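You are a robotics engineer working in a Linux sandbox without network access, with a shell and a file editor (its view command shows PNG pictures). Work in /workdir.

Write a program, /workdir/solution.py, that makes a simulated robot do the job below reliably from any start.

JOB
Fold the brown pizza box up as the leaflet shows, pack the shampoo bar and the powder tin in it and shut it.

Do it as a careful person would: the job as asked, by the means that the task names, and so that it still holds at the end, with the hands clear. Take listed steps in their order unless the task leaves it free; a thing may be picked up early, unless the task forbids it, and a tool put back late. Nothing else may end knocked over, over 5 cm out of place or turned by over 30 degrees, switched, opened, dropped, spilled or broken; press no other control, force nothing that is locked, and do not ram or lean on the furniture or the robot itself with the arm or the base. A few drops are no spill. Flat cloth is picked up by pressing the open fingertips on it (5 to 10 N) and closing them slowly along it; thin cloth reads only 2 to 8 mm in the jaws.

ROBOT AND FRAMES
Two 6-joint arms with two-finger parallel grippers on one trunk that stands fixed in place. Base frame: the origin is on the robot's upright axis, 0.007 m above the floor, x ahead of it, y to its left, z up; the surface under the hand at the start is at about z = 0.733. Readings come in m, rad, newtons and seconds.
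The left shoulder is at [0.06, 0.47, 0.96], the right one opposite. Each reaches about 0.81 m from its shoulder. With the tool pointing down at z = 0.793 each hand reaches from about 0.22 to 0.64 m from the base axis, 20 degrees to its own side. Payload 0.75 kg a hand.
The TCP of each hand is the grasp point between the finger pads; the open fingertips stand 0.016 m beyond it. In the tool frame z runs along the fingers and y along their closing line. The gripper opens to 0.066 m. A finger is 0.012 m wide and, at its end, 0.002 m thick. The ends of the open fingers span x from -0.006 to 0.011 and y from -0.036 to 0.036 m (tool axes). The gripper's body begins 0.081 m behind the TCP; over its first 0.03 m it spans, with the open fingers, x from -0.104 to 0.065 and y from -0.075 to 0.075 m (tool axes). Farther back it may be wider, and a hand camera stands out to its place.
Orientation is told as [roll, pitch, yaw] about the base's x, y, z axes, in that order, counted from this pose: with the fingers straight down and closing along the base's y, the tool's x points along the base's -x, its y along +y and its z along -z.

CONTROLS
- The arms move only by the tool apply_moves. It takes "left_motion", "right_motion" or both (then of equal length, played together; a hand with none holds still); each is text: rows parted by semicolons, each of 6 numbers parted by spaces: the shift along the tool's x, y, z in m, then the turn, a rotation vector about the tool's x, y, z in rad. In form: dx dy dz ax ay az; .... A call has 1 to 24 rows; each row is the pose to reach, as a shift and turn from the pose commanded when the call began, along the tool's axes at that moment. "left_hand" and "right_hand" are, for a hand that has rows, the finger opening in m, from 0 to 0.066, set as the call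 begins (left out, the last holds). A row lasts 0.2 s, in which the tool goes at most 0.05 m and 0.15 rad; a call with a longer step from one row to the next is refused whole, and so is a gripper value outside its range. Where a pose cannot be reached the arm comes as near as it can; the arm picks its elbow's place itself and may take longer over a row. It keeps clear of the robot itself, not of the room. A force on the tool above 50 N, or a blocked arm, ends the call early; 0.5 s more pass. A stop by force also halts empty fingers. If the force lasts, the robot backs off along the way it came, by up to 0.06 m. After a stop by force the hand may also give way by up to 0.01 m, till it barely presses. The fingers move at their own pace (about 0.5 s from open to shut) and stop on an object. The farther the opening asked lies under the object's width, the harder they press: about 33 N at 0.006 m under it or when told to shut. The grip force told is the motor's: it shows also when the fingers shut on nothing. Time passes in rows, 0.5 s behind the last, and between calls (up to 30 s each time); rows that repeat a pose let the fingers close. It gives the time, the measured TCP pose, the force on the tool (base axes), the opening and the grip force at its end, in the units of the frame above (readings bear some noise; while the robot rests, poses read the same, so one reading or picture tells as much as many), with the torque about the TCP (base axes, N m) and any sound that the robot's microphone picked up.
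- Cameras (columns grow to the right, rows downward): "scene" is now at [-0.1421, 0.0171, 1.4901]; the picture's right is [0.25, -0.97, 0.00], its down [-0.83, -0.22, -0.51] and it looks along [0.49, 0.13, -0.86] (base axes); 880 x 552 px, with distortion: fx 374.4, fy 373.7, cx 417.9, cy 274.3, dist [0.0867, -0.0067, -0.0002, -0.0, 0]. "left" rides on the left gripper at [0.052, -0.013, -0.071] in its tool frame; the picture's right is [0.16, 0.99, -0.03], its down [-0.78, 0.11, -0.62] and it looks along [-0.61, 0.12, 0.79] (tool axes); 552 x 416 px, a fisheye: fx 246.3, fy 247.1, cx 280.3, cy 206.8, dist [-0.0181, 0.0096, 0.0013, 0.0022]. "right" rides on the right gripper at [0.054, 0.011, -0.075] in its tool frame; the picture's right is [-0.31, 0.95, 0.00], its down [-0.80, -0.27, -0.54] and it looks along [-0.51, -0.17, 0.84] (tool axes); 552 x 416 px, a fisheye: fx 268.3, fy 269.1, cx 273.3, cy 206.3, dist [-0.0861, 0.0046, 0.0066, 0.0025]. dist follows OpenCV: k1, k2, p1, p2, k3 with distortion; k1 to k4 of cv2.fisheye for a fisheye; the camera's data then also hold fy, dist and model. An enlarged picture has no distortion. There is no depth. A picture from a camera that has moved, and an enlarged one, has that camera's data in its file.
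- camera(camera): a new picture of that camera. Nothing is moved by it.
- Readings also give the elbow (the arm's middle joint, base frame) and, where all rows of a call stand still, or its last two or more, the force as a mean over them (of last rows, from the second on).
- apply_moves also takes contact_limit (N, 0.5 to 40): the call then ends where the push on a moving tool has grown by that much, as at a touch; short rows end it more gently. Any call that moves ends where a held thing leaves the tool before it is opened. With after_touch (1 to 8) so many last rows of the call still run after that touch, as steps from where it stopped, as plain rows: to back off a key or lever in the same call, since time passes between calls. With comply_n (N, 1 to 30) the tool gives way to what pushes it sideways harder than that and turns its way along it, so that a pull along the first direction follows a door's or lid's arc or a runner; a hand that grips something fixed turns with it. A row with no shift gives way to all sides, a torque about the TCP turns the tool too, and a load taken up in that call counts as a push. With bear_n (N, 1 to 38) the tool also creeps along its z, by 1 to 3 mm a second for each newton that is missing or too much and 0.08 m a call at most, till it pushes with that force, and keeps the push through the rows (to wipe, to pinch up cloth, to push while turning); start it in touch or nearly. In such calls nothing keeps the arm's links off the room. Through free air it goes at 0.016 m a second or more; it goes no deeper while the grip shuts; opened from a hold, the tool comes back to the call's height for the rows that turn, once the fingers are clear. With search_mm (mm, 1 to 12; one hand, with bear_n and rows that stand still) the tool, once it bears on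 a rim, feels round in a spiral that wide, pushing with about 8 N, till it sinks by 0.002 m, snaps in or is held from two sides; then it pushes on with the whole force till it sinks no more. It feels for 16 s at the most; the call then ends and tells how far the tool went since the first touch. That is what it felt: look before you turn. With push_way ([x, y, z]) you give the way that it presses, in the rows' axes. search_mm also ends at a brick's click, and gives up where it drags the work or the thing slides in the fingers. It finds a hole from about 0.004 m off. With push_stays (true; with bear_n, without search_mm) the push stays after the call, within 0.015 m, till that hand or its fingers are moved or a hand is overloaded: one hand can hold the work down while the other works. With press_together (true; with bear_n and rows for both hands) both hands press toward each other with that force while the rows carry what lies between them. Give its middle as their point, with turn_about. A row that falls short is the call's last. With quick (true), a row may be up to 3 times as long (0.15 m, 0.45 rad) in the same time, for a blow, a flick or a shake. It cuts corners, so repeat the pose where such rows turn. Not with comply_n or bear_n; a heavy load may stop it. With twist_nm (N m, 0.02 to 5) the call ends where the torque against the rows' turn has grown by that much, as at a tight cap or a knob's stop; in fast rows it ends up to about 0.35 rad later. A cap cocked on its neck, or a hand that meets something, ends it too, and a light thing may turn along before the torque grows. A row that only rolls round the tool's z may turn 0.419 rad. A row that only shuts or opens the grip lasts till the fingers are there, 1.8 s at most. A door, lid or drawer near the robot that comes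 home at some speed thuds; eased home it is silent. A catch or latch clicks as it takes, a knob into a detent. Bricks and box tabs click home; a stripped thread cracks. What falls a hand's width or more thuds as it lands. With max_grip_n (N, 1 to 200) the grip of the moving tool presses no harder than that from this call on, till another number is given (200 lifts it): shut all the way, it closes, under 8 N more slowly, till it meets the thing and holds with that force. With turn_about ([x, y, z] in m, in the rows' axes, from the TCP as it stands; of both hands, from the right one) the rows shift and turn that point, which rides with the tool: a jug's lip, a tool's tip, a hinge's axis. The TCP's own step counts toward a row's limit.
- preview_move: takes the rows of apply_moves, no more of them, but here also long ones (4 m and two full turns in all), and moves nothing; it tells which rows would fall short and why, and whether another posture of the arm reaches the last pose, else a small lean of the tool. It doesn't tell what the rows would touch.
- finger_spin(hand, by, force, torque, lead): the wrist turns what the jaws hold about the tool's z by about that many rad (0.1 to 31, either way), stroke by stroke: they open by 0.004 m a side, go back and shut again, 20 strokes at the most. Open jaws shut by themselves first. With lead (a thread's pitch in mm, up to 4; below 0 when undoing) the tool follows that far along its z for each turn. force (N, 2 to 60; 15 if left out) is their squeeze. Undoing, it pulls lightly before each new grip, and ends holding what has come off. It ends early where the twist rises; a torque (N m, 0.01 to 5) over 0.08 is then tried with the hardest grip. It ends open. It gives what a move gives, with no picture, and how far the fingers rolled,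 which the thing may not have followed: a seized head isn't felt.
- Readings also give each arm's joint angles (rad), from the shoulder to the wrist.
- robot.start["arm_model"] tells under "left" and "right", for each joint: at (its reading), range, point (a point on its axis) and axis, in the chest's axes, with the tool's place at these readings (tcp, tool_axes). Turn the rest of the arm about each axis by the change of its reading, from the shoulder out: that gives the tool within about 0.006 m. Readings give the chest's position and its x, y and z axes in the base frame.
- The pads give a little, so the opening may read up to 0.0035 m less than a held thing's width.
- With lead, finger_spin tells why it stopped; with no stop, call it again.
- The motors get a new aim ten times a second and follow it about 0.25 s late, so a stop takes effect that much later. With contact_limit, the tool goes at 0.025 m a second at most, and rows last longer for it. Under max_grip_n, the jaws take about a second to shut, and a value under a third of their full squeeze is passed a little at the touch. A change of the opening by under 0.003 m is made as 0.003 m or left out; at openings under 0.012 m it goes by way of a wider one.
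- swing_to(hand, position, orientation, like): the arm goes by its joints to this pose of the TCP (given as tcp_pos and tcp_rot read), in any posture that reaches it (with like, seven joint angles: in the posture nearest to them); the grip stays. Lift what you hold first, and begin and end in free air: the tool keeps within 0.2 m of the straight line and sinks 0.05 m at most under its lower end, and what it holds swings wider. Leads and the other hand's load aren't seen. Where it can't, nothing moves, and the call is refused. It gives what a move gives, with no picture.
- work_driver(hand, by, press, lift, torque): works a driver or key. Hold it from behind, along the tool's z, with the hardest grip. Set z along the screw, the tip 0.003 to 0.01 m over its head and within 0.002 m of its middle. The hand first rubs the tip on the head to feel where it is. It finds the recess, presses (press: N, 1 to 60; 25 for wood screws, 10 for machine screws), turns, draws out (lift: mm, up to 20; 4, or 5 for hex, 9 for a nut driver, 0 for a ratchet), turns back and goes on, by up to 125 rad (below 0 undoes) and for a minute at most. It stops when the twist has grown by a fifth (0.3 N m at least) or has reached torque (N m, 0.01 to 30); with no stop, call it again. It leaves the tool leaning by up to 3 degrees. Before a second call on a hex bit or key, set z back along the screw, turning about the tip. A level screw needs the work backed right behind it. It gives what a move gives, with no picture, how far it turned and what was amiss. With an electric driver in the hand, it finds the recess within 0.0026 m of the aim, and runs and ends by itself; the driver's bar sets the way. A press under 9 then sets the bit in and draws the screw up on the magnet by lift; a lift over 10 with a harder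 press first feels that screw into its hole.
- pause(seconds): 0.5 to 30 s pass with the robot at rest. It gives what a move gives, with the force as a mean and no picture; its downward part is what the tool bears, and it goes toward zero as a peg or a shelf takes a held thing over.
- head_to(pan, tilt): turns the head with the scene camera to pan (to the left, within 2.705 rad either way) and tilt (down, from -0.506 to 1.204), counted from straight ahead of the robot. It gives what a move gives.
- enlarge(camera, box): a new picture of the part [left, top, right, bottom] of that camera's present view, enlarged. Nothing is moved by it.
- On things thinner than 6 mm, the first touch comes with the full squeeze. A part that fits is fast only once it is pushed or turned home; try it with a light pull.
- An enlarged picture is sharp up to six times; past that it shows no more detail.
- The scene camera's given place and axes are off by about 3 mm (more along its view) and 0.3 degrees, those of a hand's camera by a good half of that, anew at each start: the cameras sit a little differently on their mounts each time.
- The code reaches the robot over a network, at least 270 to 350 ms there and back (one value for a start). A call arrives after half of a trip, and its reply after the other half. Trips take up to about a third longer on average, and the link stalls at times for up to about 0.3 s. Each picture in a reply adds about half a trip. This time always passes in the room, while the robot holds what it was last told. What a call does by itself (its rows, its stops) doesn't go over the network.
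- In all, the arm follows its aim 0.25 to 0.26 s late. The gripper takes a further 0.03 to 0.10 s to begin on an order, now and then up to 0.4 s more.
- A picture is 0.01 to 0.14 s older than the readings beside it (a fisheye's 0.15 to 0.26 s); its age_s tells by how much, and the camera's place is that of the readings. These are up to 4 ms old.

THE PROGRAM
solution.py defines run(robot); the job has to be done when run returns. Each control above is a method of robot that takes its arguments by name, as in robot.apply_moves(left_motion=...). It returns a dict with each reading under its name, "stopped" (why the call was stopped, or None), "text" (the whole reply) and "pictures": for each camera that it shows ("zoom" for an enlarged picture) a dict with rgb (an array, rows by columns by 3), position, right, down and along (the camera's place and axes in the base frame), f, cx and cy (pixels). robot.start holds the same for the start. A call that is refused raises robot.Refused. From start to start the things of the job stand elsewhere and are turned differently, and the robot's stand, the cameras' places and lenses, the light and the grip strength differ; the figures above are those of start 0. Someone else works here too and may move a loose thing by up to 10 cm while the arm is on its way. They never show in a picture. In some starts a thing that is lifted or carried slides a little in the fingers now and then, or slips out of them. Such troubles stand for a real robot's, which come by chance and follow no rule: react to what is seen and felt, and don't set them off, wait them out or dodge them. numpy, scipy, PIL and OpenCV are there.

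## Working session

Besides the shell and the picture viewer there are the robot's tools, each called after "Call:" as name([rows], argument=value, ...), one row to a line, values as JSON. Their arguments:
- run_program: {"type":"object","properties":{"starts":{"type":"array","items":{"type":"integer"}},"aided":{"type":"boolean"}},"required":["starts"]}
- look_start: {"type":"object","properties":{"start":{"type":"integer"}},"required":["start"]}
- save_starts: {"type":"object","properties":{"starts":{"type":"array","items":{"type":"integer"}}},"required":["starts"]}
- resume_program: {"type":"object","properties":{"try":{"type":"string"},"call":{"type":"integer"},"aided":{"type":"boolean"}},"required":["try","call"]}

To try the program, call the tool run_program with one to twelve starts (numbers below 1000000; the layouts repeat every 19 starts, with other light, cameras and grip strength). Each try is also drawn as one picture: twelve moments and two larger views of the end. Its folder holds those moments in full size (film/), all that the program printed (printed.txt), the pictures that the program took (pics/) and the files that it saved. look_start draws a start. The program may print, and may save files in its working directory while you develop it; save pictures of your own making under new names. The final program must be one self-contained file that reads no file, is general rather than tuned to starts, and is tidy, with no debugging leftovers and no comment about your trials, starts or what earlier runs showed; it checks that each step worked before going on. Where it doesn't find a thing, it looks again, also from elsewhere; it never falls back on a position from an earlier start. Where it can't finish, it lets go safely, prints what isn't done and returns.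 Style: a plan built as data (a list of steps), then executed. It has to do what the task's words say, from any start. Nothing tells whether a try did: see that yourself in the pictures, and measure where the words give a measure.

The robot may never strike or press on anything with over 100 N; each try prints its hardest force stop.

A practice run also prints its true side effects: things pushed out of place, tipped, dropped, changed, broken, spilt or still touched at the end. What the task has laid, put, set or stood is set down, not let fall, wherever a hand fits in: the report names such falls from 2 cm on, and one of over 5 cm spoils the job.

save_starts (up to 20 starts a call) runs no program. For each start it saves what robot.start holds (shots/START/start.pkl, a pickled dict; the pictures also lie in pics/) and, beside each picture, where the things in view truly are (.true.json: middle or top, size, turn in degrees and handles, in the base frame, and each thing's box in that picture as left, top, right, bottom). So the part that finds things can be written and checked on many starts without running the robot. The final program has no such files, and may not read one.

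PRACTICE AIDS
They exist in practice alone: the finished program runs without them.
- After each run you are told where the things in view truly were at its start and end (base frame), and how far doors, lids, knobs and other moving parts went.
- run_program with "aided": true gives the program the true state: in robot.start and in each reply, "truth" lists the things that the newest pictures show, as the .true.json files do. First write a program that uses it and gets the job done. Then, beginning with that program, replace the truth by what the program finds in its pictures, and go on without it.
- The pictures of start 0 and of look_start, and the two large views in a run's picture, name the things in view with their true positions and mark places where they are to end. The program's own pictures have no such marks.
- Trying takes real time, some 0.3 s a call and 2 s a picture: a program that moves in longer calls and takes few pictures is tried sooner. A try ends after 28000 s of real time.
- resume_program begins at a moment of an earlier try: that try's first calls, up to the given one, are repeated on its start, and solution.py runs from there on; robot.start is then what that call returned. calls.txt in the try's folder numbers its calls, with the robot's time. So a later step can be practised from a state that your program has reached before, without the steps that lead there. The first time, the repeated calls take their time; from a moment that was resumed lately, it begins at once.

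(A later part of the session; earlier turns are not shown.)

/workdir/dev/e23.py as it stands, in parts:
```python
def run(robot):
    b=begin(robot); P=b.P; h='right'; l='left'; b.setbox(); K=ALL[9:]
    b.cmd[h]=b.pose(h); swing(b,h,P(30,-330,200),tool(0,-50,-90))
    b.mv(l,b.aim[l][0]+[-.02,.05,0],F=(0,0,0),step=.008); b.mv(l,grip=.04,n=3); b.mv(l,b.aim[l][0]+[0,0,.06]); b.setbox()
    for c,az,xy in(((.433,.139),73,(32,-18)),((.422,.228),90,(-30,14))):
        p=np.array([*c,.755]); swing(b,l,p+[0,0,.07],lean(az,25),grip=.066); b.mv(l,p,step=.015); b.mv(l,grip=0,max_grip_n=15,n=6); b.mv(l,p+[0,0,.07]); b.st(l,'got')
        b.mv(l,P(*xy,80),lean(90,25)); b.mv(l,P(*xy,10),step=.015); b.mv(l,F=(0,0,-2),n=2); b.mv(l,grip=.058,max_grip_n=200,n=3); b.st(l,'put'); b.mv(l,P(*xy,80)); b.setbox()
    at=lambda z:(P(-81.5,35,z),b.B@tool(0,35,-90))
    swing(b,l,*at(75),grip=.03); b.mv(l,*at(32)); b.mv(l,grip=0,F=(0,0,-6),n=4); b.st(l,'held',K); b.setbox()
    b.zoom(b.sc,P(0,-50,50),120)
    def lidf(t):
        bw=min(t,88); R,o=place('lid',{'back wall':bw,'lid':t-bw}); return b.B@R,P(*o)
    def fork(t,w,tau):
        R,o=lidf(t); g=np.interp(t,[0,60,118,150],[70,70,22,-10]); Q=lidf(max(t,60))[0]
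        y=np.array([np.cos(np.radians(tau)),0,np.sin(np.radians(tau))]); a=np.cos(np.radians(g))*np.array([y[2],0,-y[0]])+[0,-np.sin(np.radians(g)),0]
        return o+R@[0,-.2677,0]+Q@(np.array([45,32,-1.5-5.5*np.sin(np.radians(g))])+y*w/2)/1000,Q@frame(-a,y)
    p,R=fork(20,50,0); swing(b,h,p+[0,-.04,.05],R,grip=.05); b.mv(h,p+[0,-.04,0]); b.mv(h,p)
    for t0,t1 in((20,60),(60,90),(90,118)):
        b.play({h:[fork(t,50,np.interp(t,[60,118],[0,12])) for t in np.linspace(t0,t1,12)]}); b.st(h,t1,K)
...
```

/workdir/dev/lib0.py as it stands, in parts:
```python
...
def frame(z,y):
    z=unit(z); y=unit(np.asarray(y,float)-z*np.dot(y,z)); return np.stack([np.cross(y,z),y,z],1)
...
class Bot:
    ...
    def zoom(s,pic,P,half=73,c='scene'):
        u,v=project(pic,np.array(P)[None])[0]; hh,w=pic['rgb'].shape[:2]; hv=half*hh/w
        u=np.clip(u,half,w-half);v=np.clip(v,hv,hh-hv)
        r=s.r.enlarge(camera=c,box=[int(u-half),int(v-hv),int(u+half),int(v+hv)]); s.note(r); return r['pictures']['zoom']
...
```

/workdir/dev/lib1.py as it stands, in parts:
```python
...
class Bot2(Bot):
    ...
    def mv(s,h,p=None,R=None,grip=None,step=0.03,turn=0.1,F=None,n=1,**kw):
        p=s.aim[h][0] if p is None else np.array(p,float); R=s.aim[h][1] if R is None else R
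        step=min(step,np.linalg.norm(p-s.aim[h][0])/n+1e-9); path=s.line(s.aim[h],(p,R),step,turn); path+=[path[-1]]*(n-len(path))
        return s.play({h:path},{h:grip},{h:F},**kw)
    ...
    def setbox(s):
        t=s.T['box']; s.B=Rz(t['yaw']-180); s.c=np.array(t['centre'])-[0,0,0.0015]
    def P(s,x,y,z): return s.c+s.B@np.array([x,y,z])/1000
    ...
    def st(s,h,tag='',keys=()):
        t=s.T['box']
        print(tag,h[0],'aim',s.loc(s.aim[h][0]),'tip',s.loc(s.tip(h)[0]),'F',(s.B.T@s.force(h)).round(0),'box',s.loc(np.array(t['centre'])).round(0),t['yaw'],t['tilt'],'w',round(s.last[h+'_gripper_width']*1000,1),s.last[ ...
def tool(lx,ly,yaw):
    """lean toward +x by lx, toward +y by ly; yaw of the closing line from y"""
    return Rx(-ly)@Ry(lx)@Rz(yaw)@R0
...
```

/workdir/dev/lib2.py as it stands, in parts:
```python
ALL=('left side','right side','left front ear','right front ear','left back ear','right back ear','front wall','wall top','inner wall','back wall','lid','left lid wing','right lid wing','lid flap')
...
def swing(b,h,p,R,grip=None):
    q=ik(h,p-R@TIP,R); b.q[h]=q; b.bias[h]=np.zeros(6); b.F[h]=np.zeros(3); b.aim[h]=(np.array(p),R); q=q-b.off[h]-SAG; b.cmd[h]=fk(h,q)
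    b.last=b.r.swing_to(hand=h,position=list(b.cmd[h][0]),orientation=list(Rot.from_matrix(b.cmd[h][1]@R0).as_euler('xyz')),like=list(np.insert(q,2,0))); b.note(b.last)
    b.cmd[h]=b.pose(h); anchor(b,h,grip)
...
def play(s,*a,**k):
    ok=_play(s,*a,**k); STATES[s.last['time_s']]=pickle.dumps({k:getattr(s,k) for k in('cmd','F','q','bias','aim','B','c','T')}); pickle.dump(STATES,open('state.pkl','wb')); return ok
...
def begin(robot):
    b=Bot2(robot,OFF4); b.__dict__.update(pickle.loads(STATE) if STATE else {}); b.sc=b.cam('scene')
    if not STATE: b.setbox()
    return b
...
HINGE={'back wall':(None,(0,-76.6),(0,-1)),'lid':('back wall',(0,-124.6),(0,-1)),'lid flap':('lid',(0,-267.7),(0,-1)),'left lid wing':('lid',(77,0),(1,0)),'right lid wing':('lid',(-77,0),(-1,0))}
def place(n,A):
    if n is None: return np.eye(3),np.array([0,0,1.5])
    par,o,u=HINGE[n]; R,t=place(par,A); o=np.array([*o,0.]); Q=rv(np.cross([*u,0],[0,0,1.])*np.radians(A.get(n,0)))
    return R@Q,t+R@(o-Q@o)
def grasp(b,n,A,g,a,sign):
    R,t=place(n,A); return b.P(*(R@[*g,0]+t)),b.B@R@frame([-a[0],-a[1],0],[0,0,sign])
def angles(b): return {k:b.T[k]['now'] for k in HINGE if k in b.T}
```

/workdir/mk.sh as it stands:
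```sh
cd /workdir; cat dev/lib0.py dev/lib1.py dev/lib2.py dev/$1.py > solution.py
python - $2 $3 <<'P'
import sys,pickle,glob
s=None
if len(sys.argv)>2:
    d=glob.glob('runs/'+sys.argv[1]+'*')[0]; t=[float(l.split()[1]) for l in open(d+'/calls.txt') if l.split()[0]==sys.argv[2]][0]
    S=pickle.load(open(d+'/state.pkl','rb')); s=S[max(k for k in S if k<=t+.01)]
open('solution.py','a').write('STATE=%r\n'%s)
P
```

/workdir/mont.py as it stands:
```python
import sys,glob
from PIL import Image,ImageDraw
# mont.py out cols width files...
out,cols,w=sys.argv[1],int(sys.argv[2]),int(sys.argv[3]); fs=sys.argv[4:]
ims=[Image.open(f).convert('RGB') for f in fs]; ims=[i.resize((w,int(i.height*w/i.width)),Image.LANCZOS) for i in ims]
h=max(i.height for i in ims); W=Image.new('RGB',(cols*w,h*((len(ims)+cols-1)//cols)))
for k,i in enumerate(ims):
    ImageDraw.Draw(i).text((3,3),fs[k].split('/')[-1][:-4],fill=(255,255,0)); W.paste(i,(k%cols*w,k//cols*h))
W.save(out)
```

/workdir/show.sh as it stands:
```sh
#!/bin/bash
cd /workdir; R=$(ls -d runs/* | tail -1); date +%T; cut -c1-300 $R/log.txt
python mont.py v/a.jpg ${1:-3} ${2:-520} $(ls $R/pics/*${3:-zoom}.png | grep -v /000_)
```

```bash
cd /workdir && grep -l "^(138" runs/*/log.txt; R=$(grep -l "^(138" runs/*/log.txt); grep -A6 "^(138" $R | cut -c1-250; grep -l "^close" runs/*/log.txt; cut -c1-150 runs/015_start4/log.txt | grep -E "^(close|up|25|45|shut|48|done)" | head -34;  python mont.py v/a.jpg 2 600 $(ls $(dirname $R)/pics/*zoom.png | tail -1)
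```

```text
runs/014_start4/log.txt
(138, np.float64(27.2)) r aim [50.8 -0.  11.6] tip [56.  -2.4 11.8] F [ 5. -0. 29.] box [ 1. -0.  2.] -177.0 0 w 21.7 0.1 [136.6]
STOP stopped in row 3 (right hand): the held thing left the tool; the commanded pose is now the measured one
['stopped in row 3 (right hand): the held thing left the tool; the commanded pose is now the measured one']
up r aim [89.5  0.  68.7] tip [85.2 -1.5 59.8] F [ 0.  0. -3.] box [-1.  4.  2.] -177.0 0 w 66.0 0.0 [79.7]
wait r aim [89.5  0.  68.7] tip [85.2 -1.5 59.8] F [ 0.  0. -3.] box [-1.  4.  2.] -177.0 0 w 66.0 0.0 [79.7]
runs/006_start4/log.txt
runs/007_start4/log.txt
runs/008_start4/log.txt
runs/009_start4/log.txt
runs/010_start4/log.txt
runs/011_start4/log.txt
runs/015_start4/log.txt
runs/017_start4/log.txt
close r aim [102.5   0.    0.3] tip [103.   -1.8   0.3] F [ 9.  5. 27.] box [0. 0. 2.] 178.0 0 w 51.2 13.5 [0.4]
25 r aim [101.2  -0.   11.3] tip [99.3 -1.3 12.1] F [10.  7. 25.] box [-1.  1.  2.] 178.0 0 w 49.8 12.7 [27.0]
up r aim [108.1   0.   13.7] tip [103.   -3.8   3.6] F [-8. -4.  2.] box [-3.  1.  2.] 178.0 0 w 60.7 0.1 [7.5]
close r aim [102.3   0.    1.7] tip [100.2  -3.6   1.6] F [ 3.  0. 20.] box [-2. -0.  2.] 178.0 0 w 52.8 10.7 [8.0]
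45 r aim [96.2 -0.  20.4] tip [94.4 -0.9 19.4] F [-3. -4. 30.] box [-3. -0.  2.] 178.0 0 w 44.5 11.0 [51.4]
up r aim [108.9  -0.   13.7] tip [104.8  -3.8   3.3] F [-6. -3.  2.] box [-8. -2.  2.] 179.0 0 w 62.5 0.1 [21.7]
close r aim [100.8   0.    1.7] tip [98.5 -1.4  2.1] F [ 2.  0. 14.] box [-4.  1.  2.] 180.0 0 w 45.4 8.7 [20.7]
45 r aim [93.6 -0.  17.8] tip [91.8  1.4 18.2] F [-3. -3. 23.] box [-4.  1.  2.] 180.0 0 w 41.7 9.1 [65.6]
up r aim [105.2  -0.   13.7] tip [100.5  -4.    3.3] F [-7. -4.  2.] box [-8. -2.  2.] -180.0 0 w 55.6 0.0 [31.3]
close r aim [86.8  0.   1.7] tip [84.6 -2.2  2.2] F [ 3.  1. 12.] box [-2.  1.  2.] -180.0 0 w 12.2 6.1 [72.0]
45 r aim [81.8  0.   6. ] tip [81.7  0.2  7.8] F [-2. -2. 25.] box [-1.  1.  2.] 180.0 0 w 11.5 15.4 [116.0]
up r aim [88.6  0.  13.7] tip [84.7 -4.5  4.2] F [-6. -4.  2.] box [-7. -2.  2.] -179.0 0 w 21.7 0.1 [61.7]
close r aim [82.2  0.   1.7] tip [84.  -1.6  2.3] F [ 6.  2. 10.] box [3. 1. 2.] -179.0 0 w 2.2 23.2 [89.9]
shut r aim [81.5  0.   2.7] tip [79.7 -2.8  2.6] F [-4. -4.  3.] box [-1.  1.  2.] -179.0 0 w 1.9 23.3 [89.5]
48 r aim [79.5 -0.   3.8] tip [78.6 -0.5  4.7] F [ 1. -1. -0.] box [ 1. -0.  2.] -179.0 0 w 2.2 23.2 [132.5]
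done r aim [86.5  0.  73.7] tip [87.1 -0.8 73.7] F [ 1. -1. -4.] box [0. 2. 2.] -179.0 0 w 40.0 0.0 [70.5, 0.7, -0.0, 0.1, 0.0, 0.3]
close r aim [-102.5    0.     0.3] tip [-104.9   -4.4    2.1] F [-8. -6. 34.] box [-1.  2.  2.] -179.0 0 w 51.7 13.7 [0.6]
25 r aim [-101.5   -0.    11.4] tip [-97.2   1.   11.9] F [-9. -8. 32.] box [4. 9. 2.] -179.0 0 w 50.5 13.2 [26.1]
up r aim [-108.4    0.    13.7] tip [-107.4    1.9   17.3] F [ 4.  3. -4.] box [3. 8. 2.] -179.0 0 w 61.6 0.0 [7.0]
close r aim [-102.4   -0.     1.7] tip [-103.1    1.7    3.4] F [-4. -3. 19.] box [-1.  0.  2.] -179.0 0 w 54.6 10.9 [7.5]
45 r aim [-96.8   0.   21. ] tip [-93.7   6.   18.7] F [-8. -6. 23.] box [5. 4. 2.] 180.0 0 w 44.9 11.0 [50.7]
up r aim [-109.8    0.    13.7] tip [-108.9    0.8   16.8] F [ 3.  5. -3.] box [ 8. -0.  2.] -180.0 0 w 64.8 0.1 [21.2]
close r aim [-100.9   -0.     1.7] tip [-101.1    0.6    3.4] F [-3. -4. 13.] box [-2.  0.  2.] -180.0 0 w 51.4 9.3 [21.8]
45 r aim [-95.7  -0.   19.9] tip [-92.9   3.9  17.9] F [-7. -5. 15.] box [4. 4. 2.] 179.0 0 w 40.2 8.7 [67.5]
up r aim [-108.2   -0.    13.7] tip [-108.     2.2   16.7] F [ 3.  4. -4.] box [5. 2. 2.] 179.0 0 w 61.1 0.0 [32.9]
close r aim [-86.6  -0.    1.7] tip [-87.2   1.7   3.4] F [-4. -4. 11.] box [-0.  1.  2.] 179.0 0 w 11.5 4.4 [73.0]
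shut r aim [-81.5   0.    2.7] tip [-84.7   1.1   3.5] F [-5. -4.  8.] box [-2.  1.  2.] 179.0 0 w 3.2 10.7 [83.6]
48 r aim [-79.5  -0.    3.8] tip [-76.7   4.7   4.3] F [-4. -3.  4.] box [4. 6. 2.] 179.0 0 w 2.9 23.3 [131.6]
done r aim [-86.5   0.   73.7] tip [-84.8   0.8  75.2] F [-1.  1. -3.] box [3. 0. 2.] 179.0 0 w 40.0 0.1 [69.6, 68.9, -0.0, 0.0, 0.0, -0.2]
```

View /workdir/v/a.jpg

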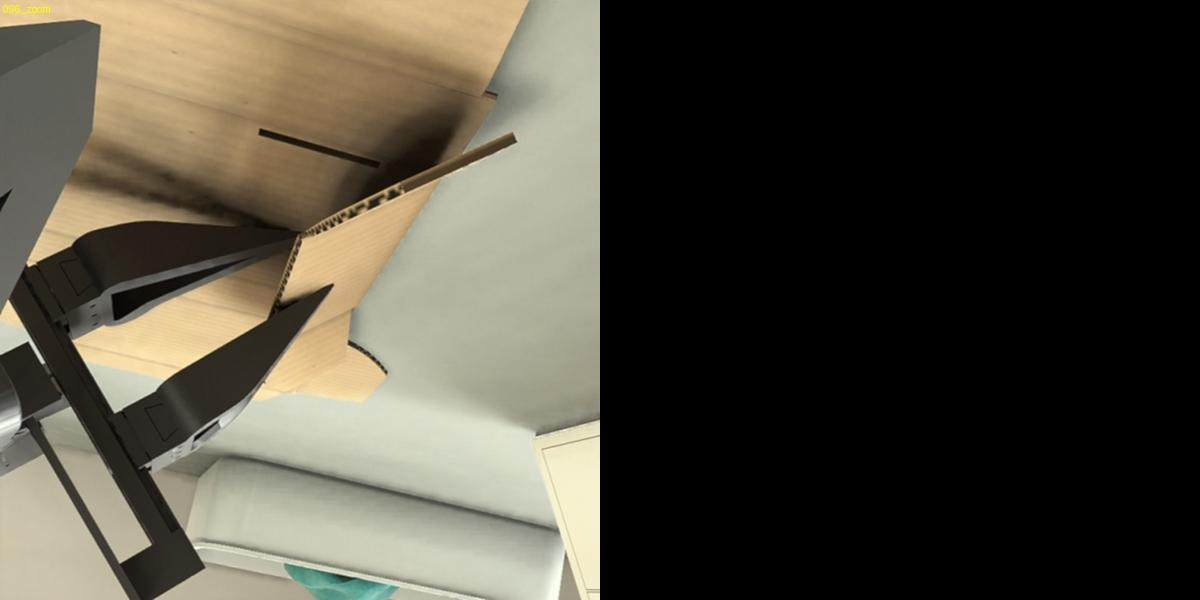

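```bash
cd /workdir && cat > dev/e27.py <<'E'
def run(robot):
    b=begin(robot); P=b.P; h='right'; l='left'; b.setbox(); K=ALL[9:]
    b.mv(l,b.aim[l][0]+[0,0,.04]); b.mv(h,b.aim[h][0]+[0,-.1,.1]); b.setbox()
    at=lambda z,y=66:(P(0,y,z),b.B@tool(0,50,-90))
    swing(b,l,*at(80),grip=.066); b.mv(l,*at(51),step=.01); b.mv(l,F=(0,0,-12),n=4); b.st(l,'held',K)
    b.c[:2]=.37,-.14; b.B=np.eye(3); b.mv(l,*at(51),step=.008); b.mv(l,F=(0,0,-18),n=3); b.st(l,'moved',K); b.setbox()
    for n,g,a in(('right lid wing',(-104,-228),(-.17,-.98)),('left lid wing',(104,-228),(.3,-.95)),('lid flap',(-15,-286),(-.3,-.95))):
        b.setbox(); A=angles(b); b0=A['back wall']; g=np.array(g); a=np.array(a)
        G=lambda bw,w,out=0:grasp(b,n,dict(A,**{'back wall':bw,n:w}),g+a*out,a,1)
        R=G(max(b0,38),0)[1]
        swing(b,h,G(b0,0,50)[0]+[0,0,.04],R,grip=.05); b.mv(h,G(b0,0,50)[0]); b.mv(h,G(b0,0)[0],step=.015); b.mv(h,*G(max(b0,38),0),grip=0,max_grip_n=15,n=7); b.st(h,n,K)
        up=90 if 'wing' in n else 55
        b.play({h:[G(x,0) for x in np.linspace(max(b0,38),up,12)]})
        b.play({h:[G(up,x) for x in np.linspace(0,118,22)]}); b.st(h,'bent',K)
        b.play({h:[G(up+(45-up)*x,118-58*x) for x in np.linspace(0,1,14)]})
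        b.mv(h,grip=.03,max_grip_n=200,n=3); b.mv(h,*G(45,60,95 if 'wing' in n else 45)); b.st(h,'off',K)
        b.setbox(); A=angles(b); b0=A['back wall']
        o=np.array([*HINGE[n][1],0.]); u=np.array([*HINGE[n][2],0.]); N=np.array([0,0,1.]); e=np.array([0,-1.,0])
        def fork(bw,psi,w,out=0,under=0,D=30):
            R,t=place('lid',dict(A,**{'back wall':bw})); c,s=np.cos(np.radians(psi)),np.sin(np.radians(psi)); y=c*u+s*N; back=s*u-c*N
            p=o-D*u-(1.5+under)*N+y*w/2+e*out
            if 'wing' in n: p=p+e*225+5.5*back; back=e*.946+back*.326
            return P(*(R@p+t)),b.B@R@frame(-back,y)
        b1=max(b0,50) if 'wing' in n else 78
        if 'wing' in n: b.mv(h,fork(b0,28,66,95,12)[0],fork(b1,28,66)[1],grip=.066)
        else: b.mv(h,fork(b0,28,66,75,-40)[0],grip=.066); b.mv(h,fork(b0,28,66,65,8)[0],fork(b1,28,66)[1])
        p,R=fork(b0,28,66,0,10); Q=fork(b1,28,66)[1]
        b.mv(h,p+(Q-R)[:,1]*.033,Q,step=.015); b.st(h,'in',K); b.zoom(b.sc,P(0,-170,110),100)
        b.play({h:[(fork(x,28,66)[0]+(fork(max(x,b1),28,66)[1]-fork(x,28,66)[1])[:,1]*.033,fork(max(x,b1),28,66)[1]) for x in np.linspace(b0,80,10)]}); b.st(h,'up',K)
        for psi,w in((38,54),(50,44),(65,32),(70,22),(70,13)):
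            b.mv(h,*fork(80,psi,w),grip=w/1000,n=3); b.st(h,(psi,w),K)
        b.zoom(b.sc,P(0,-100,140),100)
        b.mv(h,*fork(80,70,60),grip=.06,n=3)
        b.play({h:[fork(x,70,60) for x in np.linspace(80,50,6)]}); b.mv(h,fork(38,70,60,0,8)[0]); b.mv(h,fork(38,70,60,100,8)[0]); b.st(h,'rest',K)
E
./mk.sh e27 028 291; python dev/dry.py
```

```text
Traceback (most recent call last):
  File "/workdir/dev/dry.py", line 36, in <module>
    run(Fake()); print('dry ok')
    ~~~^^^^^^^^
  File "<string>", line 320, in run
  File "<string>", line 178, in swing
TypeError: unsupported operand type(s) for -: 'NoneType' and 'float'
```

```bash
cd /workdir && python - <<'E'
s=open('dev/e27.py').read()
s=s.replace("""    at=lambda z,y=66""","""    at=lambda z:(P(-81.5,35,z),b.B@tool(0,35,-90))
    swing(b,l,*at(75),grip=.04); b.mv(l,*at(30)); b.mv(l,grip=0,n=4)
    b.B=np.eye(3); b.c[:2]=.37,-.14; b.mv(l,*at(30),step=.008,turn=.03); b.mv(l,grip=.04,n=3); b.mv(l,*at(80)); b.setbox()
    at=lambda z,y=66""")
s=s.replace("""    b.c[:2]=.37,-.14; b.B=np.eye(3); b.mv(l,*at(51),step=.008); b.mv""","    b.mv")
open('dev/e27.py','w').write(s)
E
./mk.sh e27 028 291; C=.37,-.14,0 python dev/dry.py
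```

```text
call 18 right {'plate': np.float64(0.011)} [-0.56  0.16  2.73  1.12  1.01 -1.4 ]
call 19 right {'plate': np.float64(0.007)} [-0.5   0.18  2.74  1.19  0.98 -1.43]
call 20 right {'plate': np.float64(0.011)} [-0.31  0.2   2.76  1.42  0.93 -1.49]
call 22 right {'joint': np.float64(0.009)} [0.85 0.22 1.79 0.   1.27 2.96]
call 23 right {'joint': np.float64(0.009)} [0.85 0.22 1.79 0.   1.27 2.96]
dry ok
```

```bash
cd /workdir && sed -i 's/b.c\[:2\]=.37,-.14/b.c[:2]=.385,-.13/' dev/e27.py && ./mk.sh e27 028 291; C=.385,-.13,0 python dev/dry.py
```

```text
call 22 right {'joint': np.float64(0.01)} [0.84 0.27 1.71 0.   1.29 2.95]
call 23 right {'joint': np.float64(0.01)} [0.84 0.27 1.71 0.   1.29 2.95]
dry ok
```

Call:
resume_program(try="028_start4", call=291, aided=true)

```text
start 4: the program crashed; ended at 762 s after 44 calls; force stops 0; side effects: trial box roll is still touched; trial box left dust is still touched; picture: runs/035_start4/film.png
truly, at the start (base frame, m): brown pizza box middle [0.344, -0.149, 0.746], turned 175.0 degrees; shampoo bar middle [0.433, 0.139, 0.759], turned 73.0 degrees; brown pizza box inside top [0.344, -0.151, 0.748], turned 175.0 degrees; powder tin middle [0.422, 0.228, 0.759], turned 35.0 degrees; brown pizza box right side middle [0.239, -0.14, 0.746], turned to -0.0 degrees (shut 90.0, open 0.0); brown pizza box front wall middle [0.353, -0.049, 0.746], turned to -0.0 degrees (shut 90.0, open 0.0); brown pizza box inner wall middle [0.358, 0.005, 0.746], turned to 0.0 degrees (shut 90.0, open 0.0); brown pizza box back wall middle [0.335, -0.25, 0.746], turned to -0.0 degrees (shut 90.0, open 0.0); brown pizza box right front ear middle [0.248, -0.038, 0.746], turned to -0.0 degrees (shut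 90.0, open 0.0); brown pizza box wall top middle [0.356, -0.022, 0.746], turned to -0.0 degrees (shut 90.0, open 0.0); brown pizza box left side middle [0.449, -0.159, 0.746], turned to -0.0 degrees (shut 90.0, open 0.0); brown pizza box right back ear middle [0.23, -0.24, 0.746], turned to 0.0 degrees (shut 90.0, open 0.0); brown pizza box left front ear middle [0.458, -0.057, 0.746], turned to -0.0 degrees (shut 90.0, open 0.0); brown pizza box left back ear middle [0.44, -0.259, 0.746], turned to 0.0 degrees (shut 90.0, open 0.0); goods tray middle [0.444, 0.186, 0.751], turned 0.0 degrees; brown pizza box lid middle [0.326, -0.345, 0.746], turned to 0.0 degrees (shut 90.0, open 0.0)
truly, at the end (base frame, m): brown pizza box middle [0.4, -0.124, 0.746], turned -171.0 degrees; shampoo bar middle [0.433, 0.139, 0.759], turned 73.0 degrees; brown pizza box inside top [0.4, -0.126, 0.748], turned -171.0 degrees; powder tin middle [0.422, 0.228, 0.759], turned 35.0 degrees; brown pizza box wall top middle [0.389, -0.052, 0.794], turned to 91.9 degrees (shut 90.0, open 0.0); brown pizza box inner wall middle [0.389, -0.055, 0.77], turned to 87.2 degrees (shut 90.0, open 0.0); brown pizza box front wall middle [0.388, -0.048, 0.771], turned to 89.7 degrees (shut 90.0, open 0.0); brown pizza box left lid wing middle [0.52, -0.279, 0.824], turned to 0.1 degrees (shut 90.0, open 0.0); brown pizza box left front ear middle [0.441, -0.044, 0.771], turned to 89.6 degrees (shut 90.0, open 0.0); brown pizza box right front ear middle [0.337, -0.06, 0.771], turned to 89.6 degrees (shut 90.0, open 0.0); brown pizza box left side middle [0.481, -0.112, 0.771], turned to 89.4 degrees (shut 90.0, open 0.0); brown pizza box right side middle [0.319, -0.137, 0.771], turned to 89.4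 degrees (shut 90.0, open 0.0); brown pizza box lid middle [0.426, -0.292, 0.822], turned to -0.6 degrees (shut 90.0, open 0.0); brown pizza box lid flap middle [0.436, -0.362, 0.879], turned to -0.8 degrees (shut 90.0, open 0.0); brown pizza box left back ear middle [0.465, -0.19, 0.771], turned to 85.3 degrees (shut 90.0, open 0.0); brown pizza box right back ear middle [0.357, -0.207, 0.771], turned to 85.3 degrees (shut 90.0, open 0.0)
truly, parts that move: brown pizza box right side turns from 90 (shut) to 0 (open) degrees: -0 at the start, -0 to 89.4 on the way, 89.4 at the end; brown pizza box front wall turns from 90 (shut) to 0 (open) degrees: -0 at the start, -0 to 89.9 on the way, 89.7 at the end; brown pizza box inner wall turns from 90 (shut) to 0 (open) degrees: 0 at the start, 0 to 97.1 on the way, 87.2 at the end; brown pizza box back wall turns from 90 (shut) to 0 (open) degrees: -0 at the start, -0 to 81.6 on the way, 39.6 at the end; brown pizza box right front ear turns from 90 (shut) to 0 (open) degrees: -0 at the start, -0 to 90 on the way, 89.6 at the end; brown pizza box wall top turns from 90 (shut) to 0 (open) degrees: -0 at the start, -0 to 91.9 on the way, 91.9 at the end; brown pizza box left side turns from 90 (shut) to 0 (open) degrees: -0 at the start, -0 to 89.4 on the way, 89.4 at the end; brown pizza box right back ear turns from 90 (shut) to 0 (open) degrees: 0 at the start, 0 to 88.9 on the way, 85.3 at the end
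Traceback (most recent call last):
  File "solution.py", line 325, in run
    b.play({h:[G(x,0) for x in np.linspace(max(b0,38),up,12)]})
    ~~~~~~^^^^^^^^^^^^^^^^^^^^^^^^^^^^^^^^^^^^^^^^^^^^^^^^^^^^^
  File "solution.py", line 293, in play
    ok=_play(s,*a,**k); STATES[s.last['time_s']]=pickle.dumps({k:getattr(s,k) for k in('cmd','F','q','bias','aim','B','c','T')}); pickle.dump(STATES,open('state.pkl','wb')); return ok
  File "solution.py", line 100, in play
    if q is None: raise RuntimeError(f'unreachable {h} {p}')
                  ^^^^^^^^^^^^^^^^^^^^^^^^^^^^^^^^^^^^^^^^^^
RuntimeError: unreachable right [ 0.5166 -0.1955  0.8969]
```

```bash
cd /workdir && ./show.sh 3 520 | sed 's/aim.*box/box/'
```

```text
10:20:41
anchor l 683.8 [-1.5 -0.9 -1.6]
anchor l 696.1 [ 0.4  3.7 -6.4]
held l box [1. 1. 2.] -180.0 0 w 65.8 0.1 [23.5, -1.0, 0.2, 0.4, 0.0]
moved l box [1. 1. 2.] -180.0 0 w 65.8 0.0 [23.5, -1.0, 0.2, 0.4, 0.0]
anchor r 705.6 [-1.  -0.5 -0.2]
right lid wing r box [0. 0. 2.] -180.0 0 w 2.2 22.9 [38.0, 0.5, 0.2, 0.3, 0.0]
bent r box [0. 0. 2.] -180.0 0 w 2.4 14.1 [81.6, 9.2, 0.2, 115.4, -11.2]
off r box [0. 0. 2.] -180.0 0 w 30.1 0.0 [36.5, 0.1, 0.2, 59.0, -1.4]
in r box [0. 0. 2.] -180.0 0 w 66.0 0.0 [38.0, 0.4, 0.2, 59.0, -0.8]
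up r box [0. 0. 2.] -180.0 0 w 66.0 0.1 [74.4, 5.1, 0.2, 59.0, -0.8]
(38, 54) r box [0. 0. 2.] -180.0 0 w 54.1 0.4 [74.9, 5.5, 0.2, 66.4, -0.8]
(50, 44) r box [0. 0. 2.] -180.0 0 w 44.4 0.4 [75.7, 6.5, 0.2, 85.6, -0.8]
(65, 32) r box [6. 4. 2.] -175.0 0 w 30.6 0.0 [75.2, 6.6, 0.2, 90.8, -0.8]
(70, 22) r box [8. 6. 2.] -174.0 0 w 21.9 0.5 [74.8, 6.4, 0.2, 92.5, -0.8]
(70, 13) r box [11.  8.  2.] -171.0 0 w 12.9 0.0 [74.4, 6.1, 0.2, 77.7, -0.8]
rest r box [11.  8.  2.] -171.0 0 w 60.4 0.1 [36.8, 0.1, 0.2, 59.0, -0.8]
anchor r 757.0 [-0.4  3.2 -1.1]
left lid wing r box [0. 0. 2.] -171.0 0 w 2.4 14.9 [39.6, -0.6, 0.1, 59.0, -0.8]
```

View /workdir/v/a.jpg

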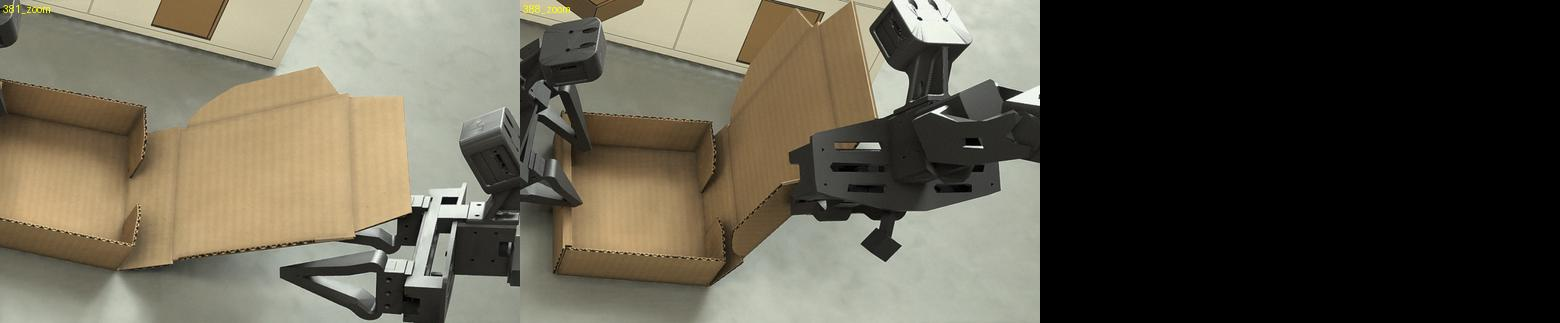

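```bash
cd /workdir && sed -n 300,312p runs/035_start4/calls.txt | cut -c1-60; cat > dev/e28.py <<'E'
def run(robot):
    b=begin(robot); P=b.P; h='right'; l='left'; b.setbox(); K=ALL[9:]
    for n,g,a in(('right lid wing',(-104,-228),(-.17,-.98)),('left lid wing',(104,-228),(.3,-.95)),('lid flap',(0,-286),(0,-1))):
        b.setbox(); A=angles(b); b0=A['back wall']; g=np.array(g); a=np.array(a)
        G=lambda bw,w,out=0:grasp(b,n,dict(A,**{'back wall':bw,n:w}),g+a*out,a,1)
        R=G(max(b0,38),0)[1]
        swing(b,h,G(b0,0,50)[0]+[0,0,.04],R,grip=.05); b.mv(h,G(b0,0,50)[0]); b.mv(h,G(b0,0)[0],step=.015); b.mv(h,*G(max(b0,38),0),grip=0,max_grip_n=15,n=7); b.st(h,n,K)
        up=90 if 'right' in n else 65 if 'left' in n else 42; top=118 if 'wing' in n else 100
        b.play({h:[G(x,0) for x in np.linspace(max(b0,38),up,12)]})
        if 'wing' in n:
            b.play({h:[G(up,x) for x in np.linspace(0,118,22)]}); b.st(h,'bent',K)
            b.play({h:[G(up+(45-up)*x,118-58*x) for x in np.linspace(0,1,14)]})
            b.mv(h,grip=.03,max_grip_n=200,n=3); b.mv(h,*G(45,60,110)); b.st(h,'off',K)
        else: return
        b.setbox(); A=angles(b); b0=A['back wall']; w0=A[n]
        o=np.array([*HINGE[n][1],0.]); u=np.array([*HINGE[n][2],0.]); N=np.array([0,0,1.]); e=np.array([0,-1.,0])
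        def edge(bw,psi,out=0):
            R,t=place('lid',dict(A,**{'back wall':bw})); c,s=np.cos(np.radians(psi)),np.sin(np.radians(psi)); y=c*u+s*N; back=s*u-c*N
            return P(*(R@(o+y*19+e*(out+215)-1.5*back)+t)),b.B@R@frame(-(e*.946+back*.326),y)
        b.mv(h,edge(b0,w0,105)[0],edge(max(b0,42),w0)[1],grip=.066); b.mv(h,edge(b0,w0)[0],step=.015); b.st(h,'in',K)
        b.mv(h,*edge(b0+8,w0),grip=.05,n=3); b.mv(h,grip=0,max_grip_n=12,n=6); b.st(h,'gripped',K); b.zoom(b.sc,P(0,-170,110),100)
        b.play({h:[edge(x,w0) for x in np.linspace(b0+8,55,4)]})
        for w1 in (90,120,145,162):
            b.play({h:[edge(55,x) for x in np.linspace(w0,w1,8)]}); b.st(h,w1,K); w0=w1
        b.zoom(b.sc,P(0,-140,120),100)
        b.play({h:[edge(55-10*x,162-67*x) for x in np.linspace(0,1,12)]}); b.mv(h,grip=.066,max_grip_n=200,n=3); b.mv(h,*edge(42,95,110)); b.st(h,'rest',K)
E
N=$(awk '$2<704{n=$1} END{print n}' runs/035_start4/calls.txt); echo $N
```

```text
300 691.2 s apply_moves
301 692.5 s apply_moves
302 694.3 s swing_to
303 696.1 s apply_moves
304 697.6 s apply_moves
305 699.2 s apply_moves
306 700.7 s apply_moves
307 703.8 s swing_to
308 705.6 s apply_moves
309 706.8 s apply_moves
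310 708.5 s apply_moves
311 710.8 s apply_moves
312 714.1 s apply_moves
307
```

```bash
cd /workdir && ./mk.sh e28 035 306; python dev/dry.py
```

```text
call 8 right {'joint': np.float64(0.012)} [0.83 0.27 1.71 0.   1.29 2.94]
call 9 right {'joint': np.float64(0.012)} [0.83 0.27 1.71 0.   1.29 2.94]
call 14 right {'joint': np.float64(0.012)} [-0.44  0.47  2.48  1.13  1.25 -2.94]
call 15 right {'joint': np.float64(0.001)} [-0.3   0.57  2.49  1.31  1.24 -3.04]
call 16 right {'joint': np.float64(-0.003)} [-0.3   0.63  2.47  1.33  1.35 -3.09]
call 18 right {'joint': np.float64(-0.003)} [-0.3   0.63  2.47  1.33  1.35 -3.09]
call 19 LONG ROW
call 19 LONG ROW
call 19 LONG ROW
call 19 LONG ROW
call 19 LONG ROW
call 19 LONG ROW
call 19 LONG ROW
call 39 right {'table': np.float64(0.011)} [-0.2   0.78  1.75  1.24  1.34  0.63]
call 40 right {'table': np.float64(0.005)} [-0.18  0.81  1.73  1.3   1.37  0.61]
call 41 right {'table': np.float64(-0.001)} [-0.18  0.84  1.72  1.37  1.47  0.57]
call 43 right {'table': np.float64(-0.001)} [-0.18  0.84  1.72  1.37  1.47  0.57]
call 44 LONG ROW
call 44 LONG ROW
call 44 LONG ROW
call 44 LONG ROW
call 44 LONG ROW
call 44 LONG ROW
call 44 LONG ROW
dry ok
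```

```bash
cd /workdir && sed -i "s/frame(-(e\*.946+back\*.326),y)/frame(-(e*.946+back*.326),y*u[0])/; s/b0+8,55,4/b0+8,70,6/; s/edge(55,x)/edge(70,x)/; s/edge(55-10\*x,162-67\*x) for x in np.linspace(0,1,12)/edge(70-25*x,162-67*x) for x in np.linspace(0,1,20)/" dev/e28.py && ./mk.sh e28 035 306; python dev/dry.py
```

```text
call 8 right {'joint': np.float64(0.012)} [0.83 0.27 1.71 0.   1.29 2.94]
call 9 right {'joint': np.float64(0.012)} [0.83 0.27 1.71 0.   1.29 2.94]
call 13 right {'table': np.float64(0.01)} [-0.34  0.54  2.49  1.24  1.2   0.13]
call 14 right {'table': np.float64(0.001)} [-0.31  0.59  2.48  1.31  1.24  0.08]
call 15 right {'table': np.float64(-0.005)} [-0.31  0.65  2.46  1.32  1.35  0.04]
call 17 right {'table': np.float64(-0.005)} [-0.31  0.65  2.46  1.32  1.35  0.04]
call 18 LONG ROW
call 18 LONG ROW
call 18 LONG ROW
call 18 LONG ROW
call 18 LONG ROW
call 18 LONG ROW
call 18 LONG ROW
call 23 right {'joint': np.float64(0.01)} [ 0.42 -0.2   2.59  0.97  0.35 -2.95]
call 38 right {'table': np.float64(0.011)} [-0.2   0.78  1.75  1.24  1.34  0.63]
call 39 right {'table': np.float64(0.005)} [-0.18  0.81  1.73  1.3   1.37  0.61]
call 40 right {'table': np.float64(-0.001)} [-0.18  0.84  1.72  1.37  1.47  0.57]
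call 42 right {'table': np.float64(-0.001)} [-0.18  0.84  1.72  1.37  1.47  0.57]
call 43 LONG ROW
call 43 LONG ROW
call 43 LONG ROW
call 43 LONG ROW
call 43 LONG ROW
call 43 LONG ROW
call 43 LONG ROW
dry ok
```

```bash
cd /workdir && sed -i "s/b0=A\['back wall'\]; w0=A\[n\]/b0,w0=(A['back wall'],A[n]) if A[n]>9 else (36,59)/" dev/e28.py && ./mk.sh e28 035 306; python dev/dry.py; echo; sed -i "s/,y\*u\[0\])/,y)/" dev/e28.py;  ./mk.sh e28 035 306; python dev/dry.py
```

```text
call 8 right {'joint': np.float64(0.012)} [0.83 0.27 1.71 0.   1.29 2.94]
call 9 right {'joint': np.float64(0.012)} [0.83 0.27 1.71 0.   1.29 2.94]
call 13 right {'plate': np.float64(0.011)} [-0.25  0.12  2.75  1.54  1.02  1.18]
call 14 right {'plate': np.float64(0.008)} [-0.08  0.14  2.76  1.74  0.97  1.11]
call 18 right {'joint': np.float64(0.008)} [ 0.64 -0.23  2.53  0.62  0.29  2.97]
call 23 right {'joint': np.float64(0.01)} [ 0.42 -0.2   2.59  0.97  0.35 -2.95]
dry ok

call 8 right {'joint': np.float64(0.012)} [0.83 0.27 1.71 0.   1.29 2.94]
call 9 right {'joint': np.float64(0.012)} [0.83 0.27 1.71 0.   1.29 2.94]
dry ok
```

Call:
resume_program(try="035_start4", call=306, aided=true)

```text
start 4: the program ran to its end; ended at 830 s after 55 calls; force stops 0; side effects: trial box roll is still touched; trial box flap is still touched; picture: runs/036_start4/film.png
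truly, at the start (base frame, m): brown pizza box middle [0.344, -0.149, 0.746], turned 175.0 degrees; shampoo bar middle [0.433, 0.139, 0.759], turned 73.0 degrees; brown pizza box inside top [0.344, -0.151, 0.748], turned 175.0 degrees; powder tin middle [0.422, 0.228, 0.759], turned 35.0 degrees; brown pizza box right side middle [0.239, -0.14, 0.746], turned to -0.0 degrees (shut 90.0, open 0.0); brown pizza box front wall middle [0.353, -0.049, 0.746], turned to -0.0 degrees (shut 90.0, open 0.0); brown pizza box inner wall middle [0.358, 0.005, 0.746], turned to 0.0 degrees (shut 90.0, open 0.0); brown pizza box back wall middle [0.335, -0.25, 0.746], turned to -0.0 degrees (shut 90.0, open 0.0); brown pizza box right front ear middle [0.248, -0.038, 0.746], turned to -0.0 degrees (shut 90.0, open 0.0); brown pizza box wall top middle [0.356, -0.022, 0.746], turned to -0.0 degrees (shut 90.0, open 0.0); brown pizza box left side middle [0.449, -0.159, 0.746], turned to -0.0 degrees (shut 90.0, open 0.0); brown pizza box right back ear middle [0.23, -0.24, 0.746], turned to 0.0 degrees (shut 90.0, open 0.0); brown pizza box left front ear middle [0.458, -0.057, 0.746], turned to -0.0 degrees (shut 90.0, open 0.0); brown pizza box left back ear middle [0.44, -0.259, 0.746], turned to 0.0 degrees (shut 90.0, open 0.0); goods tray middle [0.444, 0.186, 0.751], turned 0.0 degrees; brown pizza box lid middle [0.326, -0.345, 0.746], turned to 0.0 degrees (shut 90.0, open 0.0)
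truly, at the end (base frame, m): brown pizza box middle [0.387, -0.131, 0.747], turned 180.0 degrees; shampoo bar middle [0.433, 0.139, 0.759], turned 73.0 degrees; brown pizza box inside top [0.387, -0.132, 0.748], turned 180.0 degrees; powder tin middle [0.422, 0.228, 0.759], turned 35.0 degrees; brown pizza box lid flap middle [0.387, -0.361, 0.892], turned to -1.2 degrees (shut 90.0, open 0.0); brown pizza box wall top middle [0.387, -0.057, 0.794], turned to 94.6 degrees (shut 90.0, open 0.0); brown pizza box front wall middle [0.387, -0.054, 0.771], turned to 89.7 degrees (shut 90.0, open 0.0); brown pizza box inner wall middle [0.387, -0.061, 0.77], turned to 85.5 degrees (shut 90.0, open 0.0); brown pizza box right front ear middle [0.335, -0.057, 0.771], turned to 89.8 degrees (shut 90.0, open 0.0); brown pizza box lid middle [0.387, -0.294, 0.829], turned to 0.2 degrees (shut 90.0, open 0.0); brown pizza box left side middle [0.469, -0.131, 0.771], turned to 89.8 degrees (shut 90.0, open 0.0); brown pizza box right side middle [0.305, -0.13, 0.771], turned to 89.7 degrees (shut 90.0, open 0.0); brown pizza box left lid wing middle [0.464, -0.284, 0.845], turned to 89.4 degrees (shut 90.0, open 0.0); brown pizza box right lid wing middle [0.31, -0.284, 0.845], turned to 89.8 degrees (shut 90.0, open 0.0); brown pizza box left back ear middle [0.442, -0.206, 0.771], turned to 86.1 degrees (shut 90.0, open 0.0); brown pizza box right back ear middle [0.332, -0.206, 0.771], turned to 86.1 degrees (shut 90.0, open 0.0)
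truly, parts that move: brown pizza box right side turns from 90 (shut) to 0 (open) degrees: -0 at the start, -0 to 89.7 on the way, 89.7 at the end; brown pizza box front wall turns from 90 (shut) to 0 (open) degrees: -0 at the start, -0 to 90.6 on the way, 89.7 at the end; brown pizza box inner wall turns from 90 (shut) to 0 (open) degrees: 0 at the start, 0 to 97.1 on the way, 85.5 at the end; brown pizza box back wall turns from 90 (shut) to 0 (open) degrees: -0 at the start, -0 to 81.9 on the way, 37.4 at the end; brown pizza box right front ear turns from 90 (shut) to 0 (open) degrees: -0 at the start, -0 to 90.8 on the way, 89.8 at the end; brown pizza box wall top turns from 90 (shut) to 0 (open) degrees: -0 at the start, -0 to 94.6 on the way, 94.6 at the end; brown pizza box left side turns from 90 (shut) to 0 (open) degrees: -0 at the start, -0 to 89.8 on the way, 89.8 at the end; brown pizza box right back ear turns from 90 (shut) to 0 (open) degrees: 0 at the start, 0 to 89 on the way, 86.1 at the end
```

```bash
cd /workdir && ./show.sh 4 400 | sed 's/aim.*box/box/'
```

```text
10:27:00
anchor r 706.2 [-0.9 -0.9 -0.1]
right lid wing r box [0. 0. 2.] -180.0 0 w 2.1 22.5 [37.9, 0.7, 0.2, 0.2, 0.0]
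bent r box [-1.  0.  2.] -180.0 0 w 2.2 14.9 [81.9, 9.2, 0.2, 114.9, -13.4]
off r box [-1.  0.  2.] 180.0 0 w 30.1 0.1 [36.7, 0.1, 0.2, 59.3, -1.4]
in r box [0. 0. 2.] 180.0 0 w 66.0 0.2 [36.7, 0.1, 0.2, 59.3, -1.4]
gripped r box [0. 0. 2.] 180.0 0 w 43.3 10.7 [45.8, 0.4, 0.2, 59.4, -1.3]
90 r box [1. 1. 2.] -179.0 0 w 40.8 10.9 [62.3, 9.6, 0.2, 89.6, -1.3]
120 r box [1. 1. 2.] -179.0 0 w 40.4 11.1 [61.7, 9.5, 0.2, 120.2, -1.3]
145 r box [1. 1. 2.] -179.0 0 w 39.9 10.1 [61.9, 8.8, 0.2, 145.2, -1.3]
162 r box [1. 1. 2.] -179.0 0 w 39.4 10.5 [62.3, 8.0, 0.2, 162.1, -1.3]
rest r box [1. 1. 2.] -180.0 0 w 66.0 0.0 [37.4, 0.2, 0.2, 89.8, -1.3]
anchor r 765.2 [ 0.2  3.7 -2.6]
left lid wing r box [0. 0. 2.] -180.0 0 w 2.2 23.0 [38.6, 0.2, -0.0, 89.8, -1.3]
bent r box [-1. -1.  4.] -180.0 2 w 2.2 14.5 [60.1, 3.4, 117.1, 89.8, -1.3]
off r box [-1.  0.  2.] -180.0 0 w 30.1 0.1 [36.7, -0.5, 60.1, 89.8, -1.3]
in r box [-1.  0.  0.] -180.0 0 w 66.0 0.0 [36.8, -0.5, 60.0, 89.8, -1.2]
gripped r box [-1.  0.  0.] -180.0 0 w 44.2 10.0 [46.1, 0.5, 59.4, 89.8, -1.2]
90 r box [-1.  0.  0.] 180.0 0 w 40.6 12.0 [65.0, 5.9, 89.0, 89.8, -1.2]
120 r box [-1.  0.  0.] 180.0 0 w 40.4 10.9 [66.0, 5.0, 120.0, 89.8, -1.2]
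145 r box [-1.  0.  0.] 180.0 0 w 39.8 10.5 [65.6, 5.5, 145.1, 89.8, -1.2]
162 r box [-1.  0.  0.] 180.0 0 w 39.4 10.8 [65.3, 5.7, 162.2, 89.8, -1.2]
rest r box [-1.  0.  0.] 180.0 0 w 66.0 0.0 [37.4, 0.1, 89.4, 89.8, -1.2]
anchor r 821.2 [-1.1 -2.6  2. ]
lid flap r box [0. 0. 2.] 180.0 0 w 2.1 23.0 [37.4, 0.2, 89.4, 89.8, -1.1]
```

View /workdir/v/a.jpg

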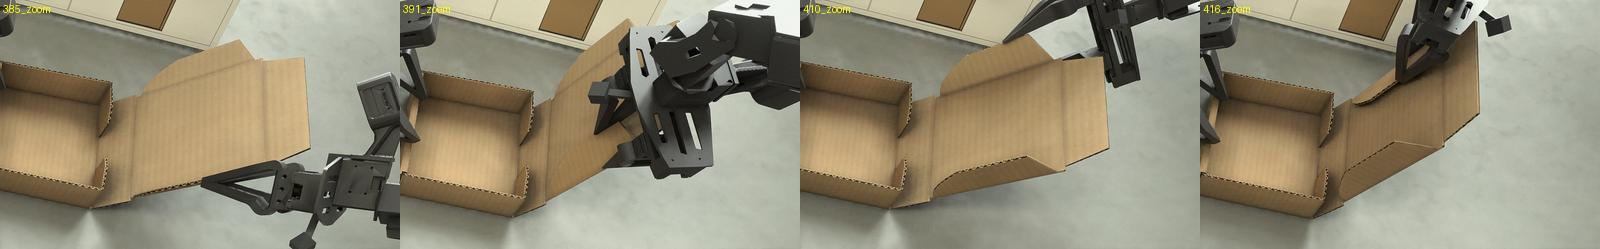

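```bash
cd /workdir && cat > dev/e29.py <<'E'
def run(robot):
    b=begin(robot); P=b.P; h='right'; l='left'; b.setbox(); K=ALL[9:]
    n='lid flap'; g=np.array([0,-286]); a=np.array([0,-1]); A=angles(b)
    G=lambda bw,w,out=0:grasp(b,n,dict(A,**{'back wall':bw,n:w}),g+a*out,a,1)
    b.play({h:[G(38-18*x,120*x) for x in np.linspace(0,1,20)]}); b.st(h,'bent',K)
    b.play({h:[G(20+15*x,120-58*x) for x in np.linspace(0,1,10)]})
    b.mv(h,grip=.066,max_grip_n=200,n=3); b.mv(h,*G(35,62,40)); b.st(h,'off',K)
    b.setbox(); A=angles(b); b0=A['back wall']
    o=np.array([*HINGE[n][1],0.]); u=np.array([*HINGE[n][2],0.]); N=np.array([0,0,1.]); e=np.array([0,-1.,0])
    def fork(bw,psi,w,out=0,D=28):
        R,t=place('lid',dict(A,**{'back wall':bw})); c,s=np.cos(np.radians(psi)),np.sin(np.radians(psi)); y=c*u+s*N; back=s*u-c*N
        return P(*(R@(o-D*u-1.5*N+y*w/2+back*out)+t)),b.B@R@frame(-back,y)
    b.mv(h,b.aim[h][0]+[0,-.07,0]); b.mv(h,*fork(b0,65,66,70)); b.mv(h,fork(b0,60,66,8)[0]-[0,0,.005],fork(b0,60,66)[1]); b.st(h,'in',K); b.zoom(b.sc,P(0,-170,110),100)
    b.play({h:[fork(b0+(70-b0)*x,60-25*x,66) for x in np.linspace(0,1,8)]}); b.st(h,'up',K)
    for psi,w in((42,54),(52,44),(65,32),(75,22)):
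        b.mv(h,*fork(70,psi,w),grip=w/1000,n=3); b.st(h,(psi,w),K)
    b.mv(h,*fork(70,82,8),grip=0,max_grip_n=12,n=8); b.st(h,'flat',K)
    b.zoom(b.sc,P(0,-100,140),100)
    b.mv(h,*fork(70,75,60),grip=.06,max_grip_n=200,n=3); b.st(h,'open',K)
E
./mk.sh e29 036 361; python dev/dry.py
```

```text
dry ok
```

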